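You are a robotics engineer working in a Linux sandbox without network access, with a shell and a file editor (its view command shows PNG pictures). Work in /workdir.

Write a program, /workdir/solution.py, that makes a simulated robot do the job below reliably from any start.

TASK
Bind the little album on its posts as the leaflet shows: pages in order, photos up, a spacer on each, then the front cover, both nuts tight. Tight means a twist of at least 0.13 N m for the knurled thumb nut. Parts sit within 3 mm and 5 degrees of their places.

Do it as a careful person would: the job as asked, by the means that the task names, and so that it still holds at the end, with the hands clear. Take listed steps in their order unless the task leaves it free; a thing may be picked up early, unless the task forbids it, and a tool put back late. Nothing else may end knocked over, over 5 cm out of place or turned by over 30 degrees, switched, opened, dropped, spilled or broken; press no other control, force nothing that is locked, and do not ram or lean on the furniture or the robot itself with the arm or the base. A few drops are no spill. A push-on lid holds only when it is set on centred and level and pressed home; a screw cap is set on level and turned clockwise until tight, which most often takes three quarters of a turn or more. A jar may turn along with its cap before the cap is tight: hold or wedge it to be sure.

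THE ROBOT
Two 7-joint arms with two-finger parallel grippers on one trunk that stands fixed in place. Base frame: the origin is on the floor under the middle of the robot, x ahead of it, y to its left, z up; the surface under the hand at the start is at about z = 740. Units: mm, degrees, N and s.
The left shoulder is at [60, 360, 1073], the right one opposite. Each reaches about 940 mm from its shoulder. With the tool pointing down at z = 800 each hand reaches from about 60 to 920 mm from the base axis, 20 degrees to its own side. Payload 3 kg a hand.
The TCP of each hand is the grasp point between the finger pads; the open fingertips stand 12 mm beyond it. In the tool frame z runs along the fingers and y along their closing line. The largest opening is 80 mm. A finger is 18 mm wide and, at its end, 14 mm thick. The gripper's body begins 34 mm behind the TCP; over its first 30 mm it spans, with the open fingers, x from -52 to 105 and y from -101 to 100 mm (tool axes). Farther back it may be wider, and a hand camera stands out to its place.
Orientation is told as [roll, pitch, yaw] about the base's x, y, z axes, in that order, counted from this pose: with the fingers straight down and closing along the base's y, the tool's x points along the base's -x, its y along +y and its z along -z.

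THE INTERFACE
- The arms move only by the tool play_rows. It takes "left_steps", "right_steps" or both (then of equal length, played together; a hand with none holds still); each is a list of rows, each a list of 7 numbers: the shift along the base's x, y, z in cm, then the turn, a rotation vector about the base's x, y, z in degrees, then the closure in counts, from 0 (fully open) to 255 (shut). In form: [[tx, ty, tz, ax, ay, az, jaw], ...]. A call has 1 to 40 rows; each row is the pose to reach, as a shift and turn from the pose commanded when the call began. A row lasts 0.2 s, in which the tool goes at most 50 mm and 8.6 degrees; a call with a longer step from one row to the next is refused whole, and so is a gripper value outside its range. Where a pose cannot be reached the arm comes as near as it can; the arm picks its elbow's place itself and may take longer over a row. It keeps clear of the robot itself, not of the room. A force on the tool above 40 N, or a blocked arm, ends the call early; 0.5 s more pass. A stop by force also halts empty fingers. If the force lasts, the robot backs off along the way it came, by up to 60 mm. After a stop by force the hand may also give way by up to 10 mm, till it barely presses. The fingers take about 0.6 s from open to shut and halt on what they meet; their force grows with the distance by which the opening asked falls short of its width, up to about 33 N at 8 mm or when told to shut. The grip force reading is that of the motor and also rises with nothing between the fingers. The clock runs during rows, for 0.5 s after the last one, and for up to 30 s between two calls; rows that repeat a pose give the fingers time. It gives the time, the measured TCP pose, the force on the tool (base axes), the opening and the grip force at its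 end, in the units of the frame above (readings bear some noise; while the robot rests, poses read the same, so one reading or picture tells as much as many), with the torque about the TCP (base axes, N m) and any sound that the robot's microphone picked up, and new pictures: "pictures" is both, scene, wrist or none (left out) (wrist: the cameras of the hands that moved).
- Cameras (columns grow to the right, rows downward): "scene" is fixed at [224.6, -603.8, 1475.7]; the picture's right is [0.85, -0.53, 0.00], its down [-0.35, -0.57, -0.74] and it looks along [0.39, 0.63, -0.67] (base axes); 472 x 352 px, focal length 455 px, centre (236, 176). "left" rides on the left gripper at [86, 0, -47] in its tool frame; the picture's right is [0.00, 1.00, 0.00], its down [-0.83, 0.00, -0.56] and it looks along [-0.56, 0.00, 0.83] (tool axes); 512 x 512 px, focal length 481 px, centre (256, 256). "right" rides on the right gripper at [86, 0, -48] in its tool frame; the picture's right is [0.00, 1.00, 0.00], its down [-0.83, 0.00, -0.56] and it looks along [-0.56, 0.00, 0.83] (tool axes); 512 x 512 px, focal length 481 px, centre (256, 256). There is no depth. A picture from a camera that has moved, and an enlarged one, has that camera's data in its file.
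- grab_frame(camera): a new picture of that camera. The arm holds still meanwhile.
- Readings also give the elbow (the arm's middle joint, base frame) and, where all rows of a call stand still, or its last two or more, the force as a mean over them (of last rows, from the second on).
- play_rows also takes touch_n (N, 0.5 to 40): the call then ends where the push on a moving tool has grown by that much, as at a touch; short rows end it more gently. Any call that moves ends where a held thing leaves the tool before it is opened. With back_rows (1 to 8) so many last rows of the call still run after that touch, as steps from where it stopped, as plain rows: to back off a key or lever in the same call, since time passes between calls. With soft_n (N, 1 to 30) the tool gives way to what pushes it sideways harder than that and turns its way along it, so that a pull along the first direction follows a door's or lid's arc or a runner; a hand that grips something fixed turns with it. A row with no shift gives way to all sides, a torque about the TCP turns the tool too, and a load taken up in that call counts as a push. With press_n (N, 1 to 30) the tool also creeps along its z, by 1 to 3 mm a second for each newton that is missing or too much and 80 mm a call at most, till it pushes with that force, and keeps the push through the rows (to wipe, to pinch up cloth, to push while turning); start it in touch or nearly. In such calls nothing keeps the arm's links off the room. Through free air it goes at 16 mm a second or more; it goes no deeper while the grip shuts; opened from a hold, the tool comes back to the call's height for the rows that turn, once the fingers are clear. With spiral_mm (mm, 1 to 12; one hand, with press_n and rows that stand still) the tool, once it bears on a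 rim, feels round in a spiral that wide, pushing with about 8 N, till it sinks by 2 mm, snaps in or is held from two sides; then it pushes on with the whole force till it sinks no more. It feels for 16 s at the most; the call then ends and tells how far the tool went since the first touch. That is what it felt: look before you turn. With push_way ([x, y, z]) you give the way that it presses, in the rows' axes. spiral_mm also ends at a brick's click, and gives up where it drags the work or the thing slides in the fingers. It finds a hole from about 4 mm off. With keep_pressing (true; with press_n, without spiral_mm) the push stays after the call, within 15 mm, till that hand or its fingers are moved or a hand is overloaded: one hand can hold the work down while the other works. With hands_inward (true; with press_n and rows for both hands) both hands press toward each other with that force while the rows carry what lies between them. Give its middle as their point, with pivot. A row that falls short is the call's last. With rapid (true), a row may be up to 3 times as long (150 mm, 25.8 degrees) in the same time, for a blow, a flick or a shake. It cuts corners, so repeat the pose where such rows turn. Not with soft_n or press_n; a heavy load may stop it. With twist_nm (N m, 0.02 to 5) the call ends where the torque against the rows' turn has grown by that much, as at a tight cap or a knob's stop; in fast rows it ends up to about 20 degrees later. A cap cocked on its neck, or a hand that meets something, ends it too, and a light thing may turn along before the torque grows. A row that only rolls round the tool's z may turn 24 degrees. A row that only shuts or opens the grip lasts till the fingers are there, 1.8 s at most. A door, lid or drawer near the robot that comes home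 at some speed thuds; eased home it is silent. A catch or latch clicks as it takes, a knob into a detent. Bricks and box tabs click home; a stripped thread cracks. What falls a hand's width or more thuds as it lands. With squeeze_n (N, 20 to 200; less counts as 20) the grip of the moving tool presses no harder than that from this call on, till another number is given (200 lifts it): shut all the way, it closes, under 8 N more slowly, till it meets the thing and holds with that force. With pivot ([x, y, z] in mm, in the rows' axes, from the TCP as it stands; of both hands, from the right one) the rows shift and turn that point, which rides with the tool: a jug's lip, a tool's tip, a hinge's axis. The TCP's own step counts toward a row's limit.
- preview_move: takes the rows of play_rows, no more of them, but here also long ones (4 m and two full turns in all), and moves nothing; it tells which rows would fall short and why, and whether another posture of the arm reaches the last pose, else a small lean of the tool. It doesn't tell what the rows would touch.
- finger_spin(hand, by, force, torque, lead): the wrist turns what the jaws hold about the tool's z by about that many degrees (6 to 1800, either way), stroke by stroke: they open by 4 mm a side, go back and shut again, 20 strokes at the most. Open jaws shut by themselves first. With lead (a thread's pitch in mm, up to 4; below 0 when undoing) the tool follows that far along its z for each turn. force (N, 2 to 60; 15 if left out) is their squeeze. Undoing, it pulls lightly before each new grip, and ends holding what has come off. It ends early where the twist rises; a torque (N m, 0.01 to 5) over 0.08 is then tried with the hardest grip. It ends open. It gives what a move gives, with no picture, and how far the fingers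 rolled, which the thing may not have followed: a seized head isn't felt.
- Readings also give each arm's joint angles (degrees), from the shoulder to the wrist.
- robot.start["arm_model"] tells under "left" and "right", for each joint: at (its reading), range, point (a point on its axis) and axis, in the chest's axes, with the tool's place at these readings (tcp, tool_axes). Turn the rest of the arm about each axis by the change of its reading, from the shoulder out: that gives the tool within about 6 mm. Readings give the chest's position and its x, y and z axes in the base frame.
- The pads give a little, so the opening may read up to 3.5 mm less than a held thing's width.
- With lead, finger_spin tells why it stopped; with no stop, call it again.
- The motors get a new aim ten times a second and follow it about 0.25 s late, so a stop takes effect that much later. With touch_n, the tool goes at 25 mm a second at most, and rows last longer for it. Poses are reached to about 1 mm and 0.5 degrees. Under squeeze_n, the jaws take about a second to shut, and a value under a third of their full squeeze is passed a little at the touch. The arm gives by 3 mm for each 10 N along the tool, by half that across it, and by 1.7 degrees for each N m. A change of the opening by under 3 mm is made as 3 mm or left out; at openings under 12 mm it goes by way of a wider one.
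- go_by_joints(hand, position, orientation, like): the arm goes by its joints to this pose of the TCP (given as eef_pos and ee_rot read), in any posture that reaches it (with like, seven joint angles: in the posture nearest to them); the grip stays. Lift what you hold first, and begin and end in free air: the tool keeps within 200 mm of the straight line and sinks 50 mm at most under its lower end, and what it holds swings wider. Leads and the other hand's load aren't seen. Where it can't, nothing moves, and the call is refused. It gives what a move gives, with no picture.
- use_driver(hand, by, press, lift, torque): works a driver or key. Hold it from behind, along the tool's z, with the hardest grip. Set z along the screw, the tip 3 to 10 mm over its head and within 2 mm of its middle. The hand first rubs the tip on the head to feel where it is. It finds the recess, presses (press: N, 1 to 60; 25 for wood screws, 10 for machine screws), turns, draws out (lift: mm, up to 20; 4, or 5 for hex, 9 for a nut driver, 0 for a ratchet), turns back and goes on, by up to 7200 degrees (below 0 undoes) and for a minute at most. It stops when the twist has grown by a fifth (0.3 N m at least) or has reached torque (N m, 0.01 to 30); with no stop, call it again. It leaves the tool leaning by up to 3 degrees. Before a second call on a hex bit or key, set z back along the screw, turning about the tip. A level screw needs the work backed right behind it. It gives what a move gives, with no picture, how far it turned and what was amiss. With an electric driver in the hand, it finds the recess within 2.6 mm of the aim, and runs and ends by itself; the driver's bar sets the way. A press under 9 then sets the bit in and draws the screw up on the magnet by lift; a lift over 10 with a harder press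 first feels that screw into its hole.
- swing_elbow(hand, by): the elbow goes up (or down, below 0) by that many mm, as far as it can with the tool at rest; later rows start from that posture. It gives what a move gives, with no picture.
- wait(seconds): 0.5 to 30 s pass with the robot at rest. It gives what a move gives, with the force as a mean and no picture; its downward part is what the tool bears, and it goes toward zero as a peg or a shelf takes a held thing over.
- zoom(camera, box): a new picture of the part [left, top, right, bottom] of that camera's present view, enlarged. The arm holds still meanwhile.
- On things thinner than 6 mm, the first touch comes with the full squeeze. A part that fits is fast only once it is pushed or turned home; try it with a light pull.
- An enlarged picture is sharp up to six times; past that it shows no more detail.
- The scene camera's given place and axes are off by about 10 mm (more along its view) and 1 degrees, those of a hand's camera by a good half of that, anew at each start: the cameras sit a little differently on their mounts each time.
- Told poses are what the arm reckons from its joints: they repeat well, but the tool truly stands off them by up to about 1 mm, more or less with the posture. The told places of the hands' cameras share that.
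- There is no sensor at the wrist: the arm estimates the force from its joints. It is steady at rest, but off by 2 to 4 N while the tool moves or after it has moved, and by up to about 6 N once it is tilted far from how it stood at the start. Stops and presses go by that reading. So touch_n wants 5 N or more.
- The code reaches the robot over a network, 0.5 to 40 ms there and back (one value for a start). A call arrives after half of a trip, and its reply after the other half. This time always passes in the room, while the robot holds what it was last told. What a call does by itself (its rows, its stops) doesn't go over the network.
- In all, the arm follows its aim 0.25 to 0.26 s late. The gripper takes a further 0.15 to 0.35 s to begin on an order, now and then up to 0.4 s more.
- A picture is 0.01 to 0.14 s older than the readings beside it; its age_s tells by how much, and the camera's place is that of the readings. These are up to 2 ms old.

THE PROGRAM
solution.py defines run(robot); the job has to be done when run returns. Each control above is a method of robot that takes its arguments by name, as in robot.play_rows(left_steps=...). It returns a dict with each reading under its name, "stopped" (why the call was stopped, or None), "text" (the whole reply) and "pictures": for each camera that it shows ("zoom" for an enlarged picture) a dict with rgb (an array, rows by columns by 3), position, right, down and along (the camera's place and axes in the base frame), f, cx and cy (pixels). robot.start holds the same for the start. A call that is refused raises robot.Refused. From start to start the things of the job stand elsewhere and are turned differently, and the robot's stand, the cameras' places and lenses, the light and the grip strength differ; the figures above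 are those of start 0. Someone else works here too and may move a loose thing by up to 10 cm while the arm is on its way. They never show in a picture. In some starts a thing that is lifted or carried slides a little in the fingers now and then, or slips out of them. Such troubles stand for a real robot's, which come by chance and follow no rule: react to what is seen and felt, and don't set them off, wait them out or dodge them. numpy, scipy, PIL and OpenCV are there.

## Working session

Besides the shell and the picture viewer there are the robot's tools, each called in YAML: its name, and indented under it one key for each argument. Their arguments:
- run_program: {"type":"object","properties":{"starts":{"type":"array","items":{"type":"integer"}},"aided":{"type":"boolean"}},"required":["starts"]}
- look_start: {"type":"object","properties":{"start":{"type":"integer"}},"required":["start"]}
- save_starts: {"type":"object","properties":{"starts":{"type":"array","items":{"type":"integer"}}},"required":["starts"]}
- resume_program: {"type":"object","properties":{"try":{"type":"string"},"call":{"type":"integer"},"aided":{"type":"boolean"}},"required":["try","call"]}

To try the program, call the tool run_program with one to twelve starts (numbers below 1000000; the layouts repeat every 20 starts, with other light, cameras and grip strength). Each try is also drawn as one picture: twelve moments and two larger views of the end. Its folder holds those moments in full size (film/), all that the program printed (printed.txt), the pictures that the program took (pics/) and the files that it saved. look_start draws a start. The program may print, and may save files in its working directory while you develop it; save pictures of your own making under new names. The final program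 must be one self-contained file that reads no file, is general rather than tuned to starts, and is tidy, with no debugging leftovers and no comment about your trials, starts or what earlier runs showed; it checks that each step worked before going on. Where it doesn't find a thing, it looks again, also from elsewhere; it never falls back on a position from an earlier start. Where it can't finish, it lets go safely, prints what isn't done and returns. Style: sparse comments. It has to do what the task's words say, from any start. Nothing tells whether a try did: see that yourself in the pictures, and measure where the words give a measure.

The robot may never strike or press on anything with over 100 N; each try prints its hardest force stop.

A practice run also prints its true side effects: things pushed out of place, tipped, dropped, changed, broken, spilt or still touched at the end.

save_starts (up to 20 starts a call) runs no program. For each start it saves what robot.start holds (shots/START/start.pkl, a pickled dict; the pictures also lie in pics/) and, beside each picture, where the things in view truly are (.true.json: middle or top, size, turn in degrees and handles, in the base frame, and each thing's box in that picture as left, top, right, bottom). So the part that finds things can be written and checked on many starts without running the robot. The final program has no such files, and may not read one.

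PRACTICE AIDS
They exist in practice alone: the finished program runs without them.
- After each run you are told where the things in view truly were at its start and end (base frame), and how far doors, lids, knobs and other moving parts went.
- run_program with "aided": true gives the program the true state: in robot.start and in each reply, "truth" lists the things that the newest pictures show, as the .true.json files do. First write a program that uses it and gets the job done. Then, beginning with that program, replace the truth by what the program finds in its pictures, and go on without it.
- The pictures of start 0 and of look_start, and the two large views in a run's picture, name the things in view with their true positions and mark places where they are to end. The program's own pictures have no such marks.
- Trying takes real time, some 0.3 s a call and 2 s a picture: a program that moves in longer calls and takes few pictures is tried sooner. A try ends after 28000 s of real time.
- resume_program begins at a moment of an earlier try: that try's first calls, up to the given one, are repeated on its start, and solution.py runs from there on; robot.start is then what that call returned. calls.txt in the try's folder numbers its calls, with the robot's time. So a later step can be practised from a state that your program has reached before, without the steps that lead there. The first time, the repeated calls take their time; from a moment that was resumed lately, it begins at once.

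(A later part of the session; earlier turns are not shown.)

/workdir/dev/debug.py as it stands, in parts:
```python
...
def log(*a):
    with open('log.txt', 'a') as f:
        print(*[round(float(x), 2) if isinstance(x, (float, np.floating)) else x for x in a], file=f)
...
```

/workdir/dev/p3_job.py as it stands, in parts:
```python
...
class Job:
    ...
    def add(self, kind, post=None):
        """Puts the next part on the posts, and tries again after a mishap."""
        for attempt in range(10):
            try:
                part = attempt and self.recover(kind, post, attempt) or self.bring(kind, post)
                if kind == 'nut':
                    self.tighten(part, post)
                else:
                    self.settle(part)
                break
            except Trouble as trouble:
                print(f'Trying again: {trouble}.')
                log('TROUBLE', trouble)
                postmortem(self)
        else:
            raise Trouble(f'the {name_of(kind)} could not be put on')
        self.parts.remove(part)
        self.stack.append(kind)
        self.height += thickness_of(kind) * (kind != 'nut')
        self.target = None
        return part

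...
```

```bash
cd /workdir; cat dev/lg.py; ls runs/ | tail -15; for d in runs/024_start*; do echo == $d; cut -c1-170 $d/printed.txt | sed 's/Trying again: //' | sort | uniq -c | sort -rn | head -12; done
```

```text
import sys,re
# lg.py run from_drop_index nlines [pattern]
L=open('/workdir/runs/%s/log.txt'%sys.argv[1]).read().split('\n')
drops=[i for i,l in enumerate(L) if 'DROP' in l]
k=sys.argv[2]
i0=drops[int(k)] if not k.startswith('v') else next(i for i,l in enumerate(L) if '[%s]'%k[1:] in l)
skip=sys.argv[4] if len(sys.argv)>4 else r'^  at |dropped for practice|   truth|home|enter|  down|state_'
out=[re.sub(r' +',' ',re.sub(r'(\d\.\d)\d',r'\1',l)).replace('[ ','[')[:135] for l in L[i0:] if not re.search(skip,l)]
print('\n'.join(out[:int(sys.argv[3])]))
023_start30
023_start31
023_start32
024_start1004
024_start1005
024_start1008
024_start1013
024_start1014
024_start1016
024_start1017
024_start1019
024_start2000
024_start2003
024_start2006
024_start2011
== runs/024_start1004
     10 the right arm stopped: dropped for practice.
      7 the front cover is not where it was moved to.
      2 the front cover is not where it was.
      1 the left arm stopped: dropped for practice.
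      1 Not done: the front cover could not be put on. Still to go on: front cover, nut, nut.
== runs/024_start1005
      9 the spacer could not be picked up.
      4 the right arm stopped: dropped for practice.
      1 Not done: the spacer could not be put on. Still to go on: green page, teal page, pink page, front cover, spacer, spacer, spacer, spacer, nut, nut.
== runs/024_start1008
      9 the spacer could not be picked up.
      7 the right arm stopped: dropped for practice.
      3 the left arm stopped: dropped for practice.
      1 the yellow page is not in the fingers.
      1 the red page is not in the fingers.
      1 Not done: the spacer could not be put on. Still to go on: front cover, spacer, nut, nut.
== runs/024_start1013
      7 the right arm stopped: dropped for practice.
      6 the nut does not go on its post.
      6 the left arm stopped: dropped for practice.
      4 the spacer is not where it was moved to.
      2 the nut is not where it was.
      1 the posts are not in sight.
      1 the green page is not where it was.
      1 Not done: the nut could not be put on. Still to go on: nut.
== runs/024_start1014
      7 the spacer is out of reach.
      5 the left arm stopped: dropped for practice.
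      3 the right arm stopped: dropped for practice.
      2 the spacer could not be picked up.
      1 the left arm stopped: stopped in row 2 (left hand): the held thing left the tool; the commanded pose is now the measured one.
      1 Not done: the spacer could not be put on. Still to go on: pink page, front cover, spacer, spacer, nut, nut.
== runs/024_start1016
      9 the teal page could not be picked up.
      5 the right arm stopped: dropped for practice.
      2 the left arm stopped: dropped for practice.
      1 the spacer slid in the fingers.
      1 the right arm stopped: stopped in row 16 (right hand): the held thing left the tool; the commanded pose is now the measured one.
      1 the green page is not in the fingers.
      1 Not done: the teal page could not be put on. Still to go on: teal page, pink page, front cover, spacer, spacer, nut, nut.
== runs/024_start1017
      7 the right arm stopped: dropped for practice.
      6 the left arm stopped: dropped for practice.
      2 the spacer could not be picked up.
      1 the left arm stopped: stopped in row 6 (left hand): the held thing left the tool; the commanded pose is now the measured one.
      1 the green page is not in the fingers.
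      1 The album is bound; the nuts hold against 1.00 and 1.00 N m.
== runs/024_start1019
      7 the teal page could not be picked up.
      7 the left arm stopped: dropped for practice.
      6 the right arm stopped: dropped for practice.
      2 the yellow page is not in the fingers.
      1 the spacer is not seen flat on the stack.
      1 the nut is not where it was.
      1 the front cover is not in the fingers.
      1 the fingers met something beside the nut.
      1 The album is bound; the nuts hold against 1.00 and 1.00 N m.
== runs/024_start2000
      6 the front cover is not where it was moved to.
      2 the right arm stopped: dropped for practice.
      1 the right arm stopped: stopped in row 7 (right hand): the held thing left the tool; the commanded pose is now the measured one.
      1 the right arm stopped: stopped in row 2 (right hand): the held thing left the tool; the commanded pose is now the measured one.
      1 the left arm stopped: out of reach.
      1 Not done: the front cover could not be put on. Still to go on: front cover, nut, nut.
== runs/024_start2003
      6 the fingers met something beside the nut.
      3 the right arm stopped: dropped for practice.
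      3 the nut is not where it was.
      1 the front cover is not where it was moved to.
      1 Not done: the nut could not be put on. Still to go on: nut, nut.
== runs/024_start2006
      5 the right arm stopped: dropped for practice.
      3 the left arm stopped: dropped for practice.
      1 the nut is not where it was.
      1 the nut could not be picked up.
      1 the left arm stopped: stopped in row 1 (left hand): the held thing left the tool; the commanded pose is now the measured one.
      1 the front cover slid in the fingers.
      1 the front cover is not where it was.
      1 the front cover is not seen flat on the stack.
      1 The album is bound; the nuts hold against 1.00 and 1.00 N m.
== runs/024_start2011
      9 the nut is out of reach.
      2 the right arm stopped: dropped for practice.
      1 the spacer slid in the fingers.
      1 the left arm stopped: dropped for practice.
      1 Not done: the nut could not be put on. Still to go on: nut, nut.
```

```bash
cd /workdir; python3 dev/lg.py 024_start2000 0 90 '^  at |dropped for practice|home|enter|  down|state_'
```

```text
DROP cover 9 22 [721.2 -76.7 834.5]
[85] truth front cover [735.0, -95.0, 769.0] -101.0 3
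[86][87][88] found cover [736.4 -95.0 767.2] -100.6 3.1 1.6
 true front cover [735.0, -95.0, 769.0] -101.0 3
cover right 0.9 [0. 0. 4.] [0. 0. -1.] t 496.6
[89] loc cover [736.0 -94.6 767.9 ] -100.6 3.3 1.0
[90] loc cover [735.5 -95.0 767.4] -100.6 3.2 0.8
[91] held [-0.3 -0.7 0.7 0.0 0.0 -0.3] 0.7 57.0
DROP cover 9 21 [720.3 -56.6 836.9]
[92] truth front cover [730.0, -60.0, 777.0] -102.0 50
[93][94][95] true front cover [730.0, -60.0, 777.0] -102.0 50
[96][97][98]parts [('nut', 573, 78, 754), ('nut', 580, -7, 754), ('cover', 715, -45, 754)]
[99][100][101] true front cover [730.0, -60.0, 777.0] -102.0 50
[102][103][104] true front cover [730.0, -60.0, 777.0] -102.0 50
[105][106][107] true front cover [730.0, -60.0, 777.0] -102.0 50
[108][109][110] true front cover [730.0, -60.0, 777.0] -102.0 50
cover None 25 t 657.6
shove cover right 68.7 20 [757.6 -112.8 767.2] [742.7 -111.1 767.2] 0.0
 shoved [743.3 -111.4 768.2] None
[111][112][113] true front cover [726.0, -59.0, 778.0] -112.0 53
TROUBLE the front cover is not where it was moved to
[114] truth front cover [726.0, -59.0, 778.0] -112.0 53
[115][116][117] true front cover [726.0, -59.0, 778.0] -112.0 53
[118][119][120]parts [('nut', 574, 80, 754), ('nut', 579, -7, 754), ('cover', 705, -43, 754)]
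[121][122][123] true front cover [726.0, -59.0, 778.0] -112.0 53
[124][125][126] true front cover [726.0, -59.0, 778.0] -112.0 53
[127][128][129] true front cover [726.0, -59.0, 778.0] -112.0 53
[130][131][132] true front cover [726.0, -59.0, 778.0] -112.0 53
cover None 25 t 836.4
shove cover right 83.8 20 [747.2 -111.6 767.2] [732.3 -109.9 767.2] 0.0
 shoved [733.6 -110.4 769.0] None
[133][134][135] true front cover [724.0, -60.0, 779.0] -121.0 54
TROUBLE the front cover is not where it was moved to
[136] truth front cover [724.0, -60.0, 779.0] -121.0 54
[137][138][139] true front cover [724.0, -60.0, 779.0] -121.0 54
[140][141][142]parts [('nut', 574, 80, 754), ('nut', 579, -6, 754), ('cover', 694, -42, 754)]
[143][144][145] true front cover [724.0, -60.0, 779.0] -121.0 54
[146][147][148] true front cover [724.0, -60.0, 779.0] -121.0 54
[149][150][151] true front cover [724.0, -60.0, 779.0] -121.0 54
[152][153][154] true front cover [724.0, -60.0, 779.0] -121.0 54
cover None 25 t 1015.1
shove cover right 23.1 21 [736.7 -110.4 767.2] [721.8 -108.7 767.2] 0.0
 shoved [723.1 -108.8 769.2 ] None
[155][156][157] true front cover [720.0, -61.0, 779.0] -133.0 55
TROUBLE the front cover is not where it was moved to
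[158] truth front cover [720.0, -61.0, 779.0] -133.0 55
[159][160][161] true front cover [720.0, -61.0, 779.0] -133.0 55
[162][163][164]parts [('nut', 572, 79, 754), ('nut', 580, -7, 754), ('cover', 684, -41, 754)]
[165][166][167] true front cover [720.0, -61.0, 779.0] -133.0 55
[168][169][170] true front cover [720.0, -61.0, 779.0] -133.0 55
[171][172][173] true front cover [720.0, -61.0, 779.0] -133.0 55
[174][175][176] true front cover [720.0, -61.0, 779.0] -133.0 55
cover None 25 t 1192.9
shove cover right 49.2 27 [726.3 -109.2 767.2] [711.4 -107.4 767.2] 0.0
 shoved [712.4 -107.3 768.2] None
[177][178][179] true front cover [715.0, -63.0, 779.0] -145.0 54
TROUBLE the front cover is not where it was moved to
[180] truth front cover [715.0, -63.0, 779.0] -145.0 54
[181][182][183] true front cover [715.0, -63.0, 779.0] -145.0 54
[184][185][186]parts [('nut', 575, 80, 754), ('nut', 580, -6, 754), ('cover', 674, -40, 754)]
[187][188][189] true front cover [715.0, -63.0, 779.0] -145.0 54
[190][191][192] true front cover [715.0, -63.0, 779.0] -145.0 54
[193][194][195] true front cover [715.0, -63.0, 779.0] -145.0 54
[196][197][198] true front cover [715.0, -63.0, 779.0] -145.0 54
cover None 25 t 1379.5
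shove cover right 51.1 33 [715.9 -108. 767.2] [701.0 -106.2 767.2] 0.0
 shoved [703.1 -105.7 768.3] None
[199][200][201] true front cover [707.0, -65.0, 779.0] -152.0 55
TROUBLE the front cover is not where it was moved to
[202] truth front cover [707.0, -65.0, 779.0] -152.0 55
[203][204][205] true front cover [707.0, -65.0, 779.0] -152.0 55
[206][207][208]parts [('nut', 574, 80, 754), ('nut', 579, -6, 754), ('cover', 663, -38, 754)]
[209][210][211] true front cover [707.0, -65.0, 779.0] -152.0 55
[212][213][214] true front cover [707.0, -65.0, 779.0] -152.0 55
[215][216][217] true front cover [707.0, -65.0, 779.0] -152.0 55
[218][219][220] true front cover [707.0, -65.0, 779.0] -152.0 55
cover None 25 t 1564.8
shove cover right 20.1 39 [705.4 -106.7 767.2] [690.5 -105.0 767.2] 0.0
 shoved [692.7 -103.8 769.5] None
[221][222][223] true front cover [697.0, -67.0, 779.0] -157.0 56
TROUBLE the front cover is not where it was moved to
[224] truth front cover [697.0, -67.0, 779.0] -157.0 56
[225][226][227] true front cover [697.0, -67.0, 779.0] -157.0 56
[228][229][230]parts [('nut', 573, 79, 754), ('nut', 580, -7, 754), ('cover', 653, -37, 754)]
[231][232][233] true front cover [697.0, -67.0, 779.0] -157.0 56
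[234][235][236] true front cover [697.0, -67.0, 779.0] -157.0 56
[237][238][239] found cover [696.3 -65.0 776.8] -157.3 52.0 0.9
 true front cover [697.0, -67.0, 779.0] -157.0 56
cover None 25 t 1720.3
shove cover right 212.5 576 [741.3 -9.6 811.2] [764.4 -64.9 794.4 ] 0.0
```

```bash
cd /workdir; python3 dev/lg.py 024_start1013 11 110 '^  at |dropped for practice|home|enter|  down|state_'
```

```text
DROP nut 11 16 [648.6 29.6 846.4 ]
[271] truth knurled thumb nut [636.0, 29.0, 813.0] -109.0 1
 truth knurled thumb nut [527.0, -38.0, 759.0] -170.0 0
[272][273][274] found nut [637.4 29.6 808.4] 0.0 0.0 1.6
 true knurled thumb nut [636.0, 29.0, 813.0] -109.0 1
nut left 0.7 [0. 0. 14.] [0. 0. -1.] t 1785.3
[275] loc nut [637.5 29.5 808.4] 0.0 0.0 0.8
[276] loc nut [637.3 29.6 808.4] 0.0 0.0 0.8
[277] held [0.2 1.0 0.8 -1.8 -0.2 0. ] 1.0 17.0
[278] held [-0.1 0.1 -3.9 -0.0 0.0 -0. ] 0.9 16.5
 nut on stopped in row 9 (left hand): the force on the tool changed 4.3 [-0.1 -0.9 -0.2]
nut right 0.7 [0. 0. 14.] [0. 0. -1.] t 1815.9
[279] loc nut [528.8 -36.2 754.5] 0.0 0.0 0.9
[280] loc nut [529.1 -36.1 754.6] -0.0 0.0 0.8
[281] held [-0.3 0.4 1.0 -0.4 -0.5 -0. ] 1.0 17.0
DROP nut 10 16 [636.4 -66.1 843.4]
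[282] truth knurled thumb nut [655.0, 31.0, 819.0] -145.0 0
 truth knurled thumb nut [529.0, -37.0, 759.0] 179.0 0
[283][284][285] found nut [530.6 -35.4 753.7] 0.0 0.0 1.5
 true knurled thumb nut [529.0, -37.0, 759.0] 179.0 0
nut right 0.7 [0. 0. 14.] [0. 0. -1.] t 1847.3
[286] loc nut [531.4 -35.1 753.7] 0.0 0.0 0.9
[287] loc nut [533.1 -34.8 753.8] -0.0 0.0 0.5
TROUBLE the nut is not where it was
[288] truth knurled thumb nut [655.0, 31.0, 819.0] -145.0 0
 truth knurled thumb nut [529.0, -37.0, 759.0] 179.0 0
[289][290][291] found nut [530.6 -35.6 753.8] 0.0 0.0 1.6
 true knurled thumb nut [529.0, -37.0, 759.0] 179.0 0
nut right 0.7 [0. 0. 14.] [0. 0. -1.] t 1869.5
[292] loc nut [531.4 -35.3 753.8] 0.0 0.0 0.9
[293] loc nut [532.6 -35.0 753.9 ] -0.0 0.0 0.6
[294] held [-0.4 0.3 0.9 -0.4 -1.1 0. ] 1.0 16.0
[295] held [-0.2 0.0 0.0 0.4 1.1 -0. ] 0.9 16.0
 nut on stopped in row 5 (right hand): the force on the tool changed -2.3 [-0.4 -1.3 1.1]
[296] held [-0.2 -0.0 0.1 0.1 0.2 0. ] 0.9 16.0
 nut on stopped in row 4 (right hand): the force on the tool changed -2.5 [-0.7 0.7 2.2]
[297] held [-0.1 -0.0 0.0 -0.1 0.1 0. ] 0.9 16.0
 nut on stopped in row 5 (right hand): the force on the tool changed -2.6 [0.1 -0.6 3.1]
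TROUBLE the nut does not go on its post
[298] truth knurled thumb nut [655.0, 31.0, 819.0] -145.0 0
 truth knurled thumb nut [652.0, -71.0, 833.0] -158.0 1
[299][300]album right [638.4 -18.7 765.2] -93.1 0.8 0.0
nut right 0.7 [0. 0. 14.] [0. 0. -1.] t 1935.2
[301] loc nut [532.3 -34.4 753.8] -0.0 0.0 0.9
[302] loc nut [533.7 -33.7 753.9] -0.0 0.0 0.6
[303] held [-0.5 0.4 1.0 -0.6 -1.2 -0. ] 1.0 16.0
[304] held [-0.3 0.0 0.1 0.6 1.0 -0. ] 1.0 16.0
 nut on stopped in row 4 (right hand): the force on the tool changed -2.2 [-0.1 -0.4 3. ]
[305] held [-0.2 0.0 0.1 0.3 0.3 -0. ] 0.9 16.0
 nut on stopped in row 5 (right hand): the force on the tool changed -4.5 [-1.4 -0.4 2.6]
[306] held [-0.3 -0.0 -1.8 -0.1 -0.0 -0. ] 0.9 16.0
 nut on stopped in row 5 (right hand): the force on the tool changed -2.6 [-0.5 -0.8 1.7]
TROUBLE the nut does not go on its post
[307] truth knurled thumb nut [655.0, 31.0, 819.0] -145.0 0
 truth knurled thumb nut [655.0, -71.0, 833.0] -161.0 1
[308][309]album right [639.0 -17.7 765.2] -93.5 0.7 0.0
nut right 0.7 [0. 0. 14.] [0. 0. -1.] t 1995.9
[310] loc nut [533.6 -34.0 753.9] -0.0 0.0 0.9
[311] loc nut [534.8 -33.6 753.9] -0.0 0.0 0.6
[312] held [-0.4 0.1 1.1 -0.4 -0.9 0. ] 1.0 16.0
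[313] held [-0.1 -0.0 0.0 -0.0 0.9 -0. ] 0.9 16.0
 nut on stopped in row 4 (right hand): the force on the tool changed -2.2 [1.2 -0.7 2.9]
[314] held [-0.1 -0.0 0.1 0.0 0.2 -0. ] 0.9 16.0
 nut on stopped in row 4 (right hand): the force on the tool changed -2.3 [0.5 -1.6 2.4]
[315] held [-0.1 -0.0 0.1 -0. 0.0 -0. ] 0.9 16.0
 nut on stopped in row 4 (right hand): the force on the tool changed -2.1 [0. -1.5 2.3]
TROUBLE the nut does not go on its post
[316] truth knurled thumb nut [656.0, 31.0, 819.0] -145.0 0
 truth knurled thumb nut [654.0, -70.0, 834.0] -161.0 1
[317][318]album right [638.8 -17.9 765.2] -93.4 0.8 0.0
nut right 0.7 [0. 0. 14.] [0. 0. -1.] t 2050.1
[319] loc nut [534.2 -33. 753.9] -0.0 0.0 0.9
[320] loc nut [535.3 -33.2 754.0] -0.0 0.0 0.7
[321] held [-0.3 0.7 1.3 -1.0 -0.9 -0. ] 1.0 17.0
[322] held [-0.2 0.0 0.0 0.8 0.9 -0. ] 1.0 17.0
 nut on stopped in row 4 (right hand): the force on the tool changed -2.4 [0.8 -0.7 3.4]
[323] held [-0.1 0.0 0.0 0.2 0.3 -0. ] 1.0 17.0
 nut on stopped in row 4 (right hand): the force on the tool changed -2.3 [0. -2.3 3.3]
[324] held [-0.1 0.0 0.0 0.1 0.1 0. ] 0.9 17.0
 nut on stopped in row 4 (right hand): the force on the tool changed -2.4 [-0.4 -1. 1.1]
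TROUBLE the nut does not go on its post
[325] truth knurled thumb nut [656.0, 31.0, 819.0] -145.0 0
 truth knurled thumb nut [654.0, -70.0, 833.0] -131.0 1
[326][327]album right [639.3 -17.4 765.2] -93.5 0.7 0.0
nut right 0.7 [0. 0. 14.] [0. 0. -1.] t 2097.9
[328] loc nut [535.0 -32.5 754.0] -0.0 0.0 0.9
[329] loc nut [536.4 -32.8 754.0] -0.0 0.0 0.6
[330] held [-0.4 0.6 1.1 -0.8 -1.0 -0. ] 1.0 17.0
[331] held [-0.3 0.0 0.0 0.7 0.9 -0. ] 1.0 17.0
 nut on stopped in row 4 (right hand): the force on the tool changed -2.3 [-1.8 -1.6 1.5]
[332] held [-0.2 0.0 0.1 0.1 0.3 -0. ] 0.9 17.0
 nut on stopped in row 7 (right hand): the force on the tool changed 2.0 [-1.6 -2.1 2.6]
[333] held [-0.1 -0. -0.4 0.0 6.7 -0.0] 0.9 16.0
 nut on stopped in row 4 (right hand): the force on the tool changed -1.7 [-0.6 -1.7 -0.2]
TROUBLE the nut does not go on its post
[334] truth knurled thumb nut [658.0, 29.0, 831.0] -147.0 1
 truth knurled thumb nut [655.0, -71.0, 833.0] -146.0 1
[335][336]album right [639.3 -17.4 765.2] -93.5 0.0 0.0
[337][338]album right [639.3 -17.4 765.2] -93.5 0.0 0.0
[339][340]album right [639.3 -17.4 765.2] -93.5 0.0 0.0
TROUBLE the posts are not in sight
[341] truth knurled thumb nut [624.0, 36.0, 826.0] -174.0 9
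 truth knurled thumb nut [576.0, -50.0, 812.0] 170.0 9
[342][343][344] found nut [577.9 -49.5 806.3] 0.0 0.0 1.2
 true knurled thumb nut [576.0, -50.0, 812.0] 170.0 9
nut right 0.7 [0. 0. 14.] [0. 0. -1.] t 2169.5
[345] loc nut [578.4 -48.6 806.3] -0.0 0.0 0.6
[346] loc nut [579.3 -47.9 806.3] -0.0 0.0 0.5
TROUBLE the nut is not where it was
[347] truth knurled thumb nut [624.0, 36.0, 826.0] -174.0 9
```

```bash
cd /workdir; grep -E 'calib|felt|album |DROP|  seat|TROUBLE the [a-z ]*(not|slid)' runs/024_start1013/log.txt | cut -c1-150 | head -60; grep -v '^$' runs/024_start1013/calls.txt | grep -iE 'above 40|over 40|N\b.*force stop|blocked' | head -5; head -c 600 runs/024_start1013/calls.txt
```

```text
calib right [-0.84 -0.64 -8.03 -0.08 -0.05  0.58] [0.47 0.57 0.3 ] 0.2 11 754.82
  felt [-1.57 -1.57] 753.25
calib left [-4.83  6.5  -0.05 -0.19 -0.23  0.55] [0.35 0.51 0.27] 0.15 12 754.54
  felt [0.16 0.26] 754.75
[10][11][12]album right [635.1  -20.54 765.24] -90.75 0.67 0.0
[13][14]album left [635.83 -19.21 766.75] -89.69 0.7 0.0
DROP red 15 21 [631.47 -41.73 834.11]
[18]   truth red album page [626.0, -90.0, 773.0] -83.0 0
   true red album page [626.0, -90.0, 773.0] -83.0 0
[27]  seat [-0.02 -0.05  0.31 -0.01  0.1  -0.16] 0.91
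DROP spacer 16 20 [654.37 -20.3  835.04]
[44]  seat [-0.35 -0.02  1.16 -0.17 -0.08 -0.01] 0.89
DROP yellow 6 24 [528.43 130.67 796.51]
[48]   truth yellow album page [521.0, 142.0, 764.0] -90.0 13
   true yellow album page [521.0, 142.0, 764.0] -90.0 13
[61]  seat [ 0.08 -0.17  0.5   0.23 -0.1  -0.13] 0.89
DROP spacer 14 29 [ 655.74 -164.16  810.52]
TROUBLE the spacer is not where it was moved to
TROUBLE the spacer is not where it was moved to
TROUBLE the spacer is not where it was moved to
TROUBLE the spacer is not where it was moved to
[148]  seat [ 1.15 -0.65  3.66  0.01 -0.15 -0.14] 0.88
[149]  seat [ 1.24 -0.47  3.32 -0.06 -0.34 -0.09] 0.89
DROP green 10 22 [666.9  74.7 835.8]
[153]   truth green album page [668.0, 89.0, 797.0] -87.0 30
   true green album page [666.0, 89.0, 797.0] -88.0 30
TROUBLE the green page is not where it was
[158]   truth green album page [714.0, 146.0, 767.0] -83.0 7
   true green album page [714.0, 146.0, 767.0] -83.0 7
[167]  seat [-0.3  -0.34  0.33  0.   -0.14 -0.12] 0.86
DROP spacer 14 33 [ 656.56 -218.3   807.08]
[192]  seat [ 1.53 -0.14  3.37  0.03 -0.3   0.21] 0.85
DROP teal 10 24 [ 560.12 -126.61  807.44]
[196]   truth teal album page [550.0, -138.0, 763.0] -90.0 11
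   true teal album page [550.0, -138.0, 763.0] -90.0 11
[211]  seat [-0.46  1.29  2.86  0.88  0.09 -0.16] 0.79
DROP spacer 16 29 [655.44  96.78 821.83]
[228]  seat [ 0.34  0.39  0.02 -0.12  0.24 -0.12] 0.91
DROP pink 16 21 [634.01 -11.34 836.08]
[232]   truth pink album page [623.0, 1.0, 800.0] -90.0 1
   true pink album page [623.0, 1.0, 800.0] -90.0 1
[241]  seat [-0.49  0.5   2.76  0.92  0.2   0.19] 0.95
DROP spacer 6 33 [655.03 287.5  791.74]
[254]  seat [-1.6   0.03 -0.61 -0.07  0.5   0.02] 0.92
DROP cover 17 22 [637.92 -27.58 834.22]
[267]  seat [-1.27  0.82  1.97  0.93  0.07  0.22] 0.94
DROP nut 11 16 [648.67  29.69 846.4 ]
DROP nut 10 16 [636.49 -66.1  843.47]
TROUBLE the nut is not where it was
TROUBLE the nut does not go on its post
[299][300]album right [638.42 -18.77 765.25] -93.19 0.83 0.0
TROUBLE the nut does not go on its post
[308][309]album right [639.03 -17.7  765.25] -93.56 0.77 0.0
TROUBLE the nut does not go on its post
[317][318]album right [638.84 -17.95 765.25] -93.42 0.8 0.0
TROUBLE the nut does not go on its post
[326][327]album right [639.33 -17.43 765.25] -93.57 0.77 0.0
TROUBLE the nut does not go on its post
[335][336]album right [639.33 -17.43 765.25] -93.57 0.0 0.0
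[337][338]album right [639.33 -17.43 765.25] -93.57 0.0 0.0
1 2.8 s play_rows
2 3.9 s play_rows
3 3.9 s grab_frame
4 13.2 s play_rows
5 15.1 s play_rows
6 15.1 s grab_frame
7 23.3 s play_rows
8 23.3 s grab_frame
9 32.9 s play_rows
10 32.9 s grab_frame
11 36.1 s play_rows
12 36.2 s grab_frame
13 38.3 s play_rows
14 38.3 s grab_frame
15 41.3 s play_rows
16 41.3 s grab_frame
17 46.7 s play_rows
18 46.7 s grab_frame
19 47.5 s grab_frame
20 51.3 s play_rows
21 54.0 s play_rows
22 55.6 s play_rows
23 58.3 s play_rows
24 60.2 s play_rows
25 64.2 s play_rows
26 67.5 s play_rows
27 67.5 s grab_frame
28 69.7 s play_rows
29 69.7 s grab_frame
30 72.7 s play_rows
3
```

```bash
cd /workdir; cat > dev/stats.py <<'EOF'
import re,sys,glob,numpy as np
num=r'-?\d+\.?\d*(?:e-?\d+)?'
for d in sorted(sum([glob.glob('runs/%s_*'%a) for a in sys.argv[1:]],[])):
    try: L=open(d+'/log.txt').read().split('\n')
    except: continue
    out=[];arm=None;seat={'left':[],'right':[]};nut={'left':[],'right':[]};cal={};felt={}
    for l in L:
        l=re.sub(r'^(\[\d+\])+','',l)
        m=re.match(r'calib (\w+) \[(.*?)\]',l)
        if m: arm=m[1]; cal[arm]=np.array(m[2].split(),float)
        m=re.match(r'  felt \[(.*?)\] (\S+)',l)
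        if m: felt[arm]=(np.array(m[1].split(),float)[-1:],float(m[2]))
        m=re.match(r'\w+ (left|right) ',l)
        if m: arm=m[1]
        m=re.match(r'  seat \[(.*?)\]',l)
        if m: seat[arm].append(float(m[1].split()[2]))
        m=re.match(r'  nut on .*? (%s) \['%num,l)
        if m: nut[arm].append(float(m[1]))
    for a in cal:
        print(d[5:],a[0],cal[a][:3].round(1),'felt',*felt.get(a,()),'seat z',np.round(np.median(seat[a]),1) if seat[a] else '-','nut',np.round(nut[a][:5],1))
EOF
python3 dev/stats.py 020 021 022 023 024
```

```text
021_start21 r [ 4.6 -2.5 -8.6] felt [-0.] 754.64 seat z 1.1 nut [4.3 4.2]
021_start21 l [-3.  -0.7 -7.5] felt [0.5] 754.01 seat z - nut []
021_start25 r [-2.2  2.6  0.6] felt [-0.16] 753.99 seat z 0.1 nut [4.  4.4]
021_start25 l [-0.7 -4.6  6.1] felt [0.88] 753.89 seat z -0.5 nut []
021_start26 r [ 3.6 -6.6 -0.8] felt [-0.2] 754.02 seat z 0.7 nut [3.3]
021_start26 l [-0.7  5.  -1.8] felt [0.24] 753.84 seat z 0.2 nut [4.2]
021_start29 r [-1.6  1.7  1.4] felt [0.36] 754.07 seat z 0.2 nut [4.5 4.5]
021_start29 l [ 7.  -4.9 -5.5] felt [0.02] 753.44 seat z 0.2 nut []
023_start1004 r [ 0.6  3.8 -3.4] felt [-1.15] 754.42 seat z 1.1 nut []
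023_start1004 l [ 6.3 -1.   7.3] felt [0.8] 754.03 seat z - nut []
023_start1005 r [ 3.3  3.5 -7.4] felt [0.82] 754.35 seat z 3.3 nut []
023_start1005 l [  0.2  -3.  -10.7] felt [0.32] 754.03 seat z 18.1 nut []
023_start1008 r [-2.5 -1.4  1.1] felt [0.31] 753.79 seat z 1.2 nut []
023_start1008 l [ 6.6 -1.6  0.3] felt [-0.07] 753.8 seat z 0.1 nut []
023_start1013 r [-0.5 -0.7 -8. ] felt [-1.44] 753.28 seat z 3.7 nut []
023_start1013 l [-5.5  6.3  0.6] felt [0.75] 754.74 seat z 3.1 nut []
023_start1014 r [-1.1 -0.2 -9.6] felt [-0.39] 753.94 seat z 4.1 nut []
023_start1014 l [-0.7 -2.1  3.4] felt [0.52] 753.89 seat z 3.4 nut []
023_start1016 r [1.8 3.  9. ] felt [-0.64] 754.51 seat z - nut []
023_start1016 l [ 0.9 -0.1 -2.2] felt [-0.88] 754.09 seat z - nut []
023_start1017 r [ 2.   1.9 12.1] felt [-1.07] 753.09 seat z -0.2 nut []
023_start1017 l [ 5.8 -1.9 -7.6] felt [-0.2] 754.19 seat z - nut []
023_start1019 r [ 7.6 -0.4  8. ] felt [0.51] 754.89 seat z 1.0 nut []
023_start1019 l [-2.2 -0.3  6.4] felt [0.22] 754.06 seat z 0.2 nut []
023_start25 r [-0.2  3.   0.3] felt [-0.33] 754.12 seat z 0.4 nut [4.4 4.4]
023_start25 l [-0.6 -4.   5.5] felt [0.39] 754.01 seat z -0.6 nut []
023_start30 r [0.6 5.8 1.7] felt [-0.24] 753.74 seat z 0.5 nut [4.8 4.4]
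023_start30 l [1.9 7.8 8.8] felt seat z 0.2 nut []
023_start31 r [-2.1  5.2 -4.3] felt [0.57] 754.07 seat z 0.9 nut [4.1]
023_start31 l [-0.8 -5.4 -4.5] felt [0.53] 753.66 seat z 0.3 nut [4.6]
023_start32 r [-1.8 -2.4 -4.8] felt [0.81] 753.89 seat z 1.0 nut [4.5 4.5]
023_start32 l [2.8 4.6 7. ] felt [0.67] 754.1 seat z 2.8 nut []
024_start1004 r [-1.   3.8 -2.8] felt [-0.11] 754.6 seat z 1.5 nut []
024_start1004 l [ 6.3 -0.9  7.3] felt [1.05] 754.0 seat z 0.4 nut []
024_start1005 r [ 3.3  3.7 -7.8] felt [0.39] 754.36 seat z 1.0 nut []
024_start1005 l [ -0.2  -2.9 -10.8] felt [0.82] 753.95 seat z - nut []
024_start1008 r [-2.8 -1.5  1. ] felt [0.33] 753.65 seat z 1.0 nut []
024_start1008 l [ 7.  -1.2  0.4] felt [-0.06] 753.84 seat z 0.7 nut []
024_start1013 r [-0.8 -0.6 -8. ] felt [-1.57] 753.25 seat z 2.9 nut [-2.4 -2.5 -2.7 -2.2 -4.5]
024_start1013 l [-4.8  6.5 -0. ] felt [0.26] 754.75 seat z 0.3 nut [4.3]
024_start1014 r [-1.  -0.5 -9. ] felt [-0.07] 753.95 seat z 0.2 nut []
024_start1014 l [ 0.  -2.2  3.4] felt [0.73] 754.08 seat z 0.8 nut []
024_start1016 r [1.3 3.4 9.6] felt [-0.41] 754.18 seat z 0.4 nut []
024_start1016 l [ 1.1 -0.4 -1.6] felt [-0.26] 754.16 seat z 0.5 nut []
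024_start1017 r [ 2.   2.1 12. ] felt [-0.91] 753.47 seat z -0.6 nut [4.4]
024_start1017 l [ 4.9 -2.5 -7.1] felt [0.28] 754.02 seat z 0.4 nut [4.2]
024_start1019 r [ 6.4 -0.9  8.4] felt [0.7] 754.46 seat z 12.0 nut []
024_start1019 l [-1.7  0.4  6. ] felt [-0.27] 754.05 seat z 0.3 nut [4.1 4.2]
024_start2000 r [ 4.3  0.6 -2.2] felt [-0.09] 754.29 seat z 0.3 nut []
024_start2000 l [8.  1.3 4.5] felt [-0.25] 753.96 seat z 0.3 nut []
024_start2003 r [ 6.2  1.8 -0. ] felt [-0.53] 753.97 seat z 1.0 nut []
024_start2003 l [ 0.  -1.3  2.4] felt [0.52] 753.87 seat z 0.4 nut []
024_start2006 r [ 1.1  6.2 14.3] felt seat z 0.5 nut [4.2]
024_start2006 l [-9.6 -0.  -9.2] felt [-0.37] 753.91 seat z -0.2 nut [4.7]
024_start2011 r [  4.1   2.2 -15.1] felt [-1.06] 753.51 seat z 0.3 nut []
024_start2011 l [-4.3  6.3 12.4] felt [0.72] 754.06 seat z 0.2 nut []
```

```bash
cd /workdir; python3 dev/lg.py 024_start1013 3 75 '^  at |dropped for practice|state_|   truth' | cut -c1-125 | tail -62; grep -E 'right|loc ' runs/024_start1013/log.txt | sed -n '1,14p' | cut -c1-120
```

```text
shove spacer left 47.0 847 [665.3 -185.2 782.4] [655.4 -173.9 771.4] 15.0
 shoved [657.3 -176.9 776.6] None
[82][83][84] found spacer [651.6 -168.1 760.7 ] -136.3 56.3 1.5
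 true spacer strip [650.0, -171.0, 763.0] 44.0 123
spacer None 25 t 594.5
shove spacer left 43.9 319 [591.5 -196.3 777.7] [601.9 -207.2 777.7] 0.0
 shoved [601.8 -208.1 777.4] None
[85][86][87] found spacer [657.9 -176.1 760.8] 43.5 88.3 1.2
 true spacer strip [654.0, -174.0, 763.0] 44.0 90
spacer None 25 t 638.0
shove spacer right 45.2 261 [666.8 -185.4 782.5] [656.4 -174.5 772.0] 15.0
 shoved [657.8 -176.1 777.1] stopped in row 4 (right hand): the force on the tool changed by as much as was a
[88][89][90] found spacer [650.8 -168.2 760.9] 43.8 55.9 1.4
 true spacer strip [650.0, -171.0, 763.0] 45.0 124
spacer None 25 t 670.0
shove spacer right 45.8 383 [590.9 -196.7 776.2] [601.3 -207.5 776.2] 0.0
 shoved [594.4 -199.1 778.4] stopped in row 4 (right hand): the force on the tool passed its limit at 40 N (t
[91][92][93] found spacer [651.3 -168.0 760.5] 43.9 55.8 1.4
 true spacer strip [650.0, -171.0, 763.0] 45.0 124
spacer None 25 t 700.5
shove spacer right 46.6 311 [582.9 -234.0 766.2] [597.3 -220.1 766.2] 0.0
 shoved [586.4 -230.1 768.4] stopped in row 4 (right hand): the force on the tool passed its limit at 40 N (t
[94][95][96] found spacer [654.5 -164.8 760.1] 43.9 53.9 1.4
 true spacer strip [653.0, -167.0, 762.0] 45.0 126
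spacer None 25 t 730.9
shove spacer right 45.5 268 [591.0 -189.5 776.2] [604.9 -203.9 776.2] 0.0
 shoved [592.3 -190.0 777.7] stopped in row 3 (right hand): the force on the tool changed by as much as was a
[97][98][99] found spacer [654.4 -164.9 760.4 ] 43.9 53.9 1.5
 true spacer strip [653.0, -167.0, 762.0] 45.0 126
spacer None 25 t 758.9
shove spacer left 46.6 276 [594.3 -193.2 777.7] [604.7 -204.0 777.7] 0.0
 shoved [599.4 -198.3 777.4] stopped in row 4 (left hand): the force on the tool changed by as much as was as
[100][101][102] found spacer [654.6 -164.6 760.4] -136.0 54.1 1.4
 true spacer strip [653.0, -167.0, 762.0] 45.0 126
spacer None 25 t 803.1
shove spacer right 49.1 272 [648.9 -206.7 766.2] [638.5 -195.9 766.2] 0.0
 shoved [641.2 -199.5 768.0] None
[103][104][105] true spacer strip [643.0, -159.0, 763.0] 60.0 90
TROUBLE the spacer is not where it was moved to
[107][108][109] found spacer [647.1 -159.4 762.6] 58.8 89.6 1.2
 true spacer strip [643.0, -159.0, 763.0] 60.0 90
[110][111][112]parts [('spacer', 647, -159, 763), ('cover', 708, -231, 765), ('teal', 487, -230, 764), ('pink', 596, 191, 764
spacer None 25 t 878.4
shove spacer right 45.4 176 [598.0 -240.8 766.2] [610.9 -219.4 766.2] 0.0
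 shoved [598.8 -239.5 767.4] stopped in row 3 (right hand): the force on the tool changed by as much as was a
[113][114][115] found spacer [645.4 -158.9 765.9] -119.4 89.5 1.2
 true spacer strip [643.0, -159.0, 763.0] 60.0 90
spacer None 25 t 902.5
shove spacer right 40.2 230 [601.2 -237.2 766.2] [608.6 -224.1 766.2] 0.0
 shoved [602.5 -235.8 767.5] stopped in row 4 (right hand): the force on the tool changed by as much as was a
[116][117][118] found spacer [645.0 -158.3 767.5] -119.8 89.3 1.2
 true spacer strip [643.0, -159.0, 763.0] 60.0 90
spacer None 25 t 929.5
shove spacer right 46.9 278 [692.2 -76.0 784.2] [672.3 -110.7 784.2] 0.0
 shoved [688.1 -82.6 782.7] stopped in row 5 (right hand): the force on the tool changed by as much as was a
[119][120][121] found spacer [639.1 -155.4 773.1] -121.1 43.2 1.0
 true spacer strip [643.0, -159.0, 763.0] 60.0 90
spacer None 25 t 957.0
shove spacer left 135.2 756 [632.7 -112.7 785.7] [649.9 -123.0 785.7] 0.0
 shoved [649.5 -123.4 786.7] None
[122][123][124] true spacer strip [643.0, -159.0, 763.0] 60.0 90
TROUBLE the spacer is not where it was moved to
calib right [-0.84 -0.64 -8.03 -0.08 -0.05  0.58] [0.47 0.57 0.3 ] 0.2 11 754.82
[5]  loc red [ 596.02 -229.93  764.94] -90.68 0.08 0.98
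[6]  loc pink [595.51 190.61 764.4 ] -89.74 0.15 0.87
[10][11][12]album right [635.1  -20.54 765.24] -90.75 0.67 0.0
red right  0.9 [0. 0. 4.] [ 0.  0. -1.] t 142.2
[15]  loc red [ 595.7  -229.9   763.79] -90.73 0.18 0.97
[16]  loc red [ 595.4  -230.3   763.83] -90.67 0.19 0.94
TROUBLE the right arm stopped: dropped for practice
[22]  loc red [626.35 -89.7  770.84] -82.81 0.19 1.0
[23]  loc red [626.56 -89.87 770.7 ] -82.82 0.05 1.0
spacer right  0.8 [0. 0. 4.] [ 0.  0. -1.] t 228.9
[28]  loc spacer [465.34 -20.03 763.91] 89.25 0.29 0.97
[29]  loc spacer [465.02 -19.95 763.59] 89.29 0.24 0.93
TROUBLE the right arm stopped: dropped for practice
```

```bash
cd /workdir; grep -E '^[a-z]+ (left|right)|loc |  seat|held ' runs/024_start1013/log.txt | sed -E 's/ +/ /g' | awk '/^\[1[3-9][0-9]\]|^\[2[0-6][0-9]\]|^[a-z]+ (left|right)/' | tail -112 | cut -c1-90 | grep -vE 'held' | head -80; python3 - <<'EOF'
import pickle,glob,numpy as np
np.set_printoptions(precision=2,suppress=True,linewidth=200)
for f in sorted(glob.glob('/workdir/runs/024_start1013/state_*.pkl'),key=lambda f:float(f.split('_')[-1][:-4]))[::3]:
    d=pickle.load(open(f,'rb')); a=d['_arms'][0]
    print(f[-12:],a['shift'],a['skew'],a['fix'][:3,3],a['floor'],a['joints'])
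EOF
```

```text
[162] loc green [715.55 146.87 764.27] -82.31 6.88 0.91
[163] loc green [715.2 146.91 764.36] -82.39 6.82 0.97
[167] seat [-0.3 -0.34 0.33 0. -0.14 -0.12] 0.86
spacer right 1.21 [0. 0. 4.] [ 0. 0. -1.] t 1245.1
[168] loc spacer [ 657.44 -399.4 764.97] -0.62 0.52 0.93
[169] loc spacer [ 656.87 -399.26 765.39] -0.59 0.09 0.97
spacer right 1.21 [0. 0. 4.] [ 0. 0. -1.] t 1253.4
[170] loc spacer [ 657.17 -399.5 765.54] -0.63 0.38 0.79
[171] loc spacer [ 657.4 -399.47 765.44] -0.58 0.29 0.97
spacer right relay [ 595.7 -229.9] 5.55 [-17. 0. 4.] [ 0. 0. -1.] t 1283.0
[177] loc spacer [ 656.18 -230.82 768.13] 39.44 6.9 0.91
[178] loc spacer [ 655.8 -231.14 768.37] 39.38 4.61 0.96
spacer right relay [ 595.7 -229.9] 5.55 [-17. 0. 4.] [ 0. 0. -1.] t 1292.0
[179] loc spacer [ 656.19 -231.3 768.09] 39.42 3.5 0.94
[180] loc spacer [ 656.1 -231.28 768.66] 39.38 2.46 0.95
spacer right 0.9 [0. 0. 4.] [ 0. 0. -1.] t 1308.8
[183] loc spacer [ 593.57 -230.18 765.37] 89.12 0.28 0.98
[184] loc spacer [ 593.03 -230.38 765.77] 89.11 0.24 0.99
[192] seat [ 1.53 -0.14 3.37 0.03 -0.3 0.21] 0.85
teal right 0.89 [0. 0. 4.] [ 0. 0. -1.] t 1354.4
[193] loc teal [ 486.49 -229.36 765.14] -90.69 0.2 0.92
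[194] loc teal [ 486.38 -229.7 765.54] -90.6 0.21 0.95
teal right relay [ 595.7 -229.9] 13.24 [ 0. 0. 12.6] [ 0. 0. -1.] t 1386.0
[200] loc teal [ 552.21 -137.33 760.97] -90.41 10.55 0.75
[201] loc teal [ 551.63 -137.58 761.54] -90.37 10.76 0.99
teal right 0.9 [0. 0. 4.] [ 0. 0. -1.] t 1417.9
[204] loc teal [ 595.91 -229.69 765.43] -90.74 0.09 0.92
[205] loc teal [ 594.88 -230.09 766.06] -90.65 0.26 0.96
[211] seat [-0.46 1.29 2.86 0.88 0.09 -0.16] 0.79
spacer left 1.24 [0. 0. 4.] [ 0. 0. -1.] t 1447.3
[212] loc spacer [655.1 305.82 764.95] 0.32 0.55 0.99
[213] loc spacer [655.32 305.6 764.55] 0.29 0.5 0.95
spacer left relay [705.7 190.89] 6.94 [ 0.42 -0. 5.98] [-0.1 0. -0.99] t 1483.4
[219] loc spacer [655.41 110.75 762.76] 125.89 9.56 0.84
[220] loc spacer [655.45 111.23 762.71] 125.92 9.07 0.89
spacer left 0.97 [0. 0. 4.] [ 0. 0. -1.] t 1509.2
[223] loc spacer [705.74 191.95 764.53] 89.64 0.2 0.93
[224] loc spacer [705.81 191.81 764.84] 89.66 0.71 0.95
[228] seat [ 0.34 0.39 0.02 -0.12 0.24 -0.12] 0.91
pink left 0.95 [0. 0. 4.] [ 0. 0. -1.] t 1532.4
[229] loc pink [594.98 190.17 764.83] -90.67 0.11 0.97
[230] loc pink [595.13 190.42 764.81] -90.63 0.09 0.98
pink right 7.3 [ 0. -0.74 9.97] [ 0. 0.09 -1. ] t 1563.9
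[236] loc pink [624.06 1.98 799.49] -90.85 0.56 0.98
[237] loc pink [623.65 1.61 799.3 ] -90.78 0.93 0.96
[241] seat [-0.49 0.5 2.76 0.92 0.2 0.19] 0.95
spacer left 1.26 [0. 0. 4.] [ 0. 0. -1.] t 1603.3
[242] loc spacer [654.92 360.59 764.69] 0.29 0.31 0.99
[243] loc spacer [654.93 360.75 764.79] 0.3 0.38 0.95
spacer left 1.15 [0. 0. 4.] [ 0. 0. -1.] t 1636.7
[249] loc spacer [655.07 301.76 764.7 ] 165.79 1.17 1.0
[250] loc spacer [655.24 301.58 764.62] 165.78 0.4 0.98
[254] seat [-1.6 0.03 -0.61 -0.07 0.5 0.02] 0.92
cover right 0.91 [0. 0. 4.] [ 0. 0. -1.] t 1672.2
[255] loc cover [ 707.5 -230.58 766.55] -90.86 0.85 0.96
[256] loc cover [ 707.15 -229.65 766.73] -90.83 0.58 0.85
cover right 8.24 [-30. -0.72 9.97] [ 0. 0.09 -1. ] t 1709.7
[262] loc cover [620.54 -40.21 805.56] -88.12 1.33 0.93
[263] loc cover [619.75 -40.27 806.4 ] -88.07 1.42 0.95
[267] seat [-1.27 0.82 1.97 0.93 0.07 0.22] 0.94
nut left 0.71 [ 0. 0. 14.] [ 0. 0. -1.] t 1750.3
[268] loc nut [530.81 15.29 754.71] 0.0 0.0 0.9
[269] loc nut [531.03 15.44 754.74] -0.0 0.0 0.99
nut left 0.74 [ 0. 0. 14.] [ 0. 0. -1.] t 1785.3
nut right 0.73 [ 0. 0. 14.] [ 0. 0. -1.] t 1815.9
nut right 0.73 [ 0. 0. 14.] [ 0. 0. -1.] t 1847.3
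nut right 0.73 [ 0. 0. 14.] [ 0. 0. -1.] t 1869.5
nut right 0.74 [ 0. 0. 14.] [ 0. 0. -1.] t 1935.2
nut right 0.74 [ 0. 0. 14.] [ 0. 0. -1.] t 1995.9
nut right 0.78 [ 0. 0. 14.] [ 0. 0. -1.] t 2050.1
nut right 0.78 [ 0. 0. 14.] [ 0. 0. -1.] t 2097.9
nut right 0.71 [ 0. 0. 14.] [ 0. 0. -1.] t 2169.5
nut right 0.71 [ 0. 0. 14.] [ 0. 0. -1.] t 2210.2
te_162.7.pkl [ 0.24 -0.71  0.02] [0.03 0.04 0.02] [-0.84 -1.52 -6.73] 753.2497726498754 [  3.5  42.2  29.9 100.1 -29.6  45.1 -41.1]
te_434.7.pkl [ 0.32 -0.65  0.15] [0.01 0.04 0.03] [-0.84 -1.52 -6.73] 753.2497726498754 [ -2.7  38.4  23.  107.7 -23.1  38.4 -19.1]
e_1002.3.pkl [ 0.18 -0.73  0.03] [0.03 0.06 0.04] [-0.84 -1.52 -6.73] 753.2497726498754 [-95.4 -40.3 100.9 115.1  44.4  64.  -74.1]
e_1194.2.pkl [ 0.16 -0.65  0.15] [0.02 0.05 0.06] [-0.84 -1.52 -6.73] 753.2497726498754 [-78.1 -49.4  54.  145.5  39.7  73.5 -49.8]
e_1468.4.pkl [ 0.12 -0.49  0.1 ] [0.03 0.04 0.01] [-0.84 -1.52 -6.73] 753.2497726498754 [-69.4 -42.   47.8 146.5  32.3  68.1 -43.3]
e_1693.4.pkl [ 0.16 -0.61  0.11] [0.01 0.04 0.04] [-0.84 -1.52 -6.73] 753.2497726498754 [-112.8  -49.2  136.9   96.7   41.2   51.6  -82.4]
e_1857.6.pkl [ 0.32 -0.66  0.09] [0.   0.07 0.02] [-0.84 -1.52 -6.73] 753.2497726498754 [-92.1 -51.1 126.8 116.6  60.3  45.7 -17.9]
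e_2033.8.pkl [ 0.22 -0.71  0.01] [-0.01  0.05  0.02] [-0.84 -1.52 -6.73] 753.2497726498754 [-108.4  -55.   124.9   97.3   53.4   57.5  -45.4]
e_2157.6.pkl [ 0.18 -0.61  0.21] [0.01 0.05 0.01] [-0.84 -1.52 -6.73] 753.2497726498754 [-104.5  -50.7  128.6   97.2   46.5   56.   -79.9]
```

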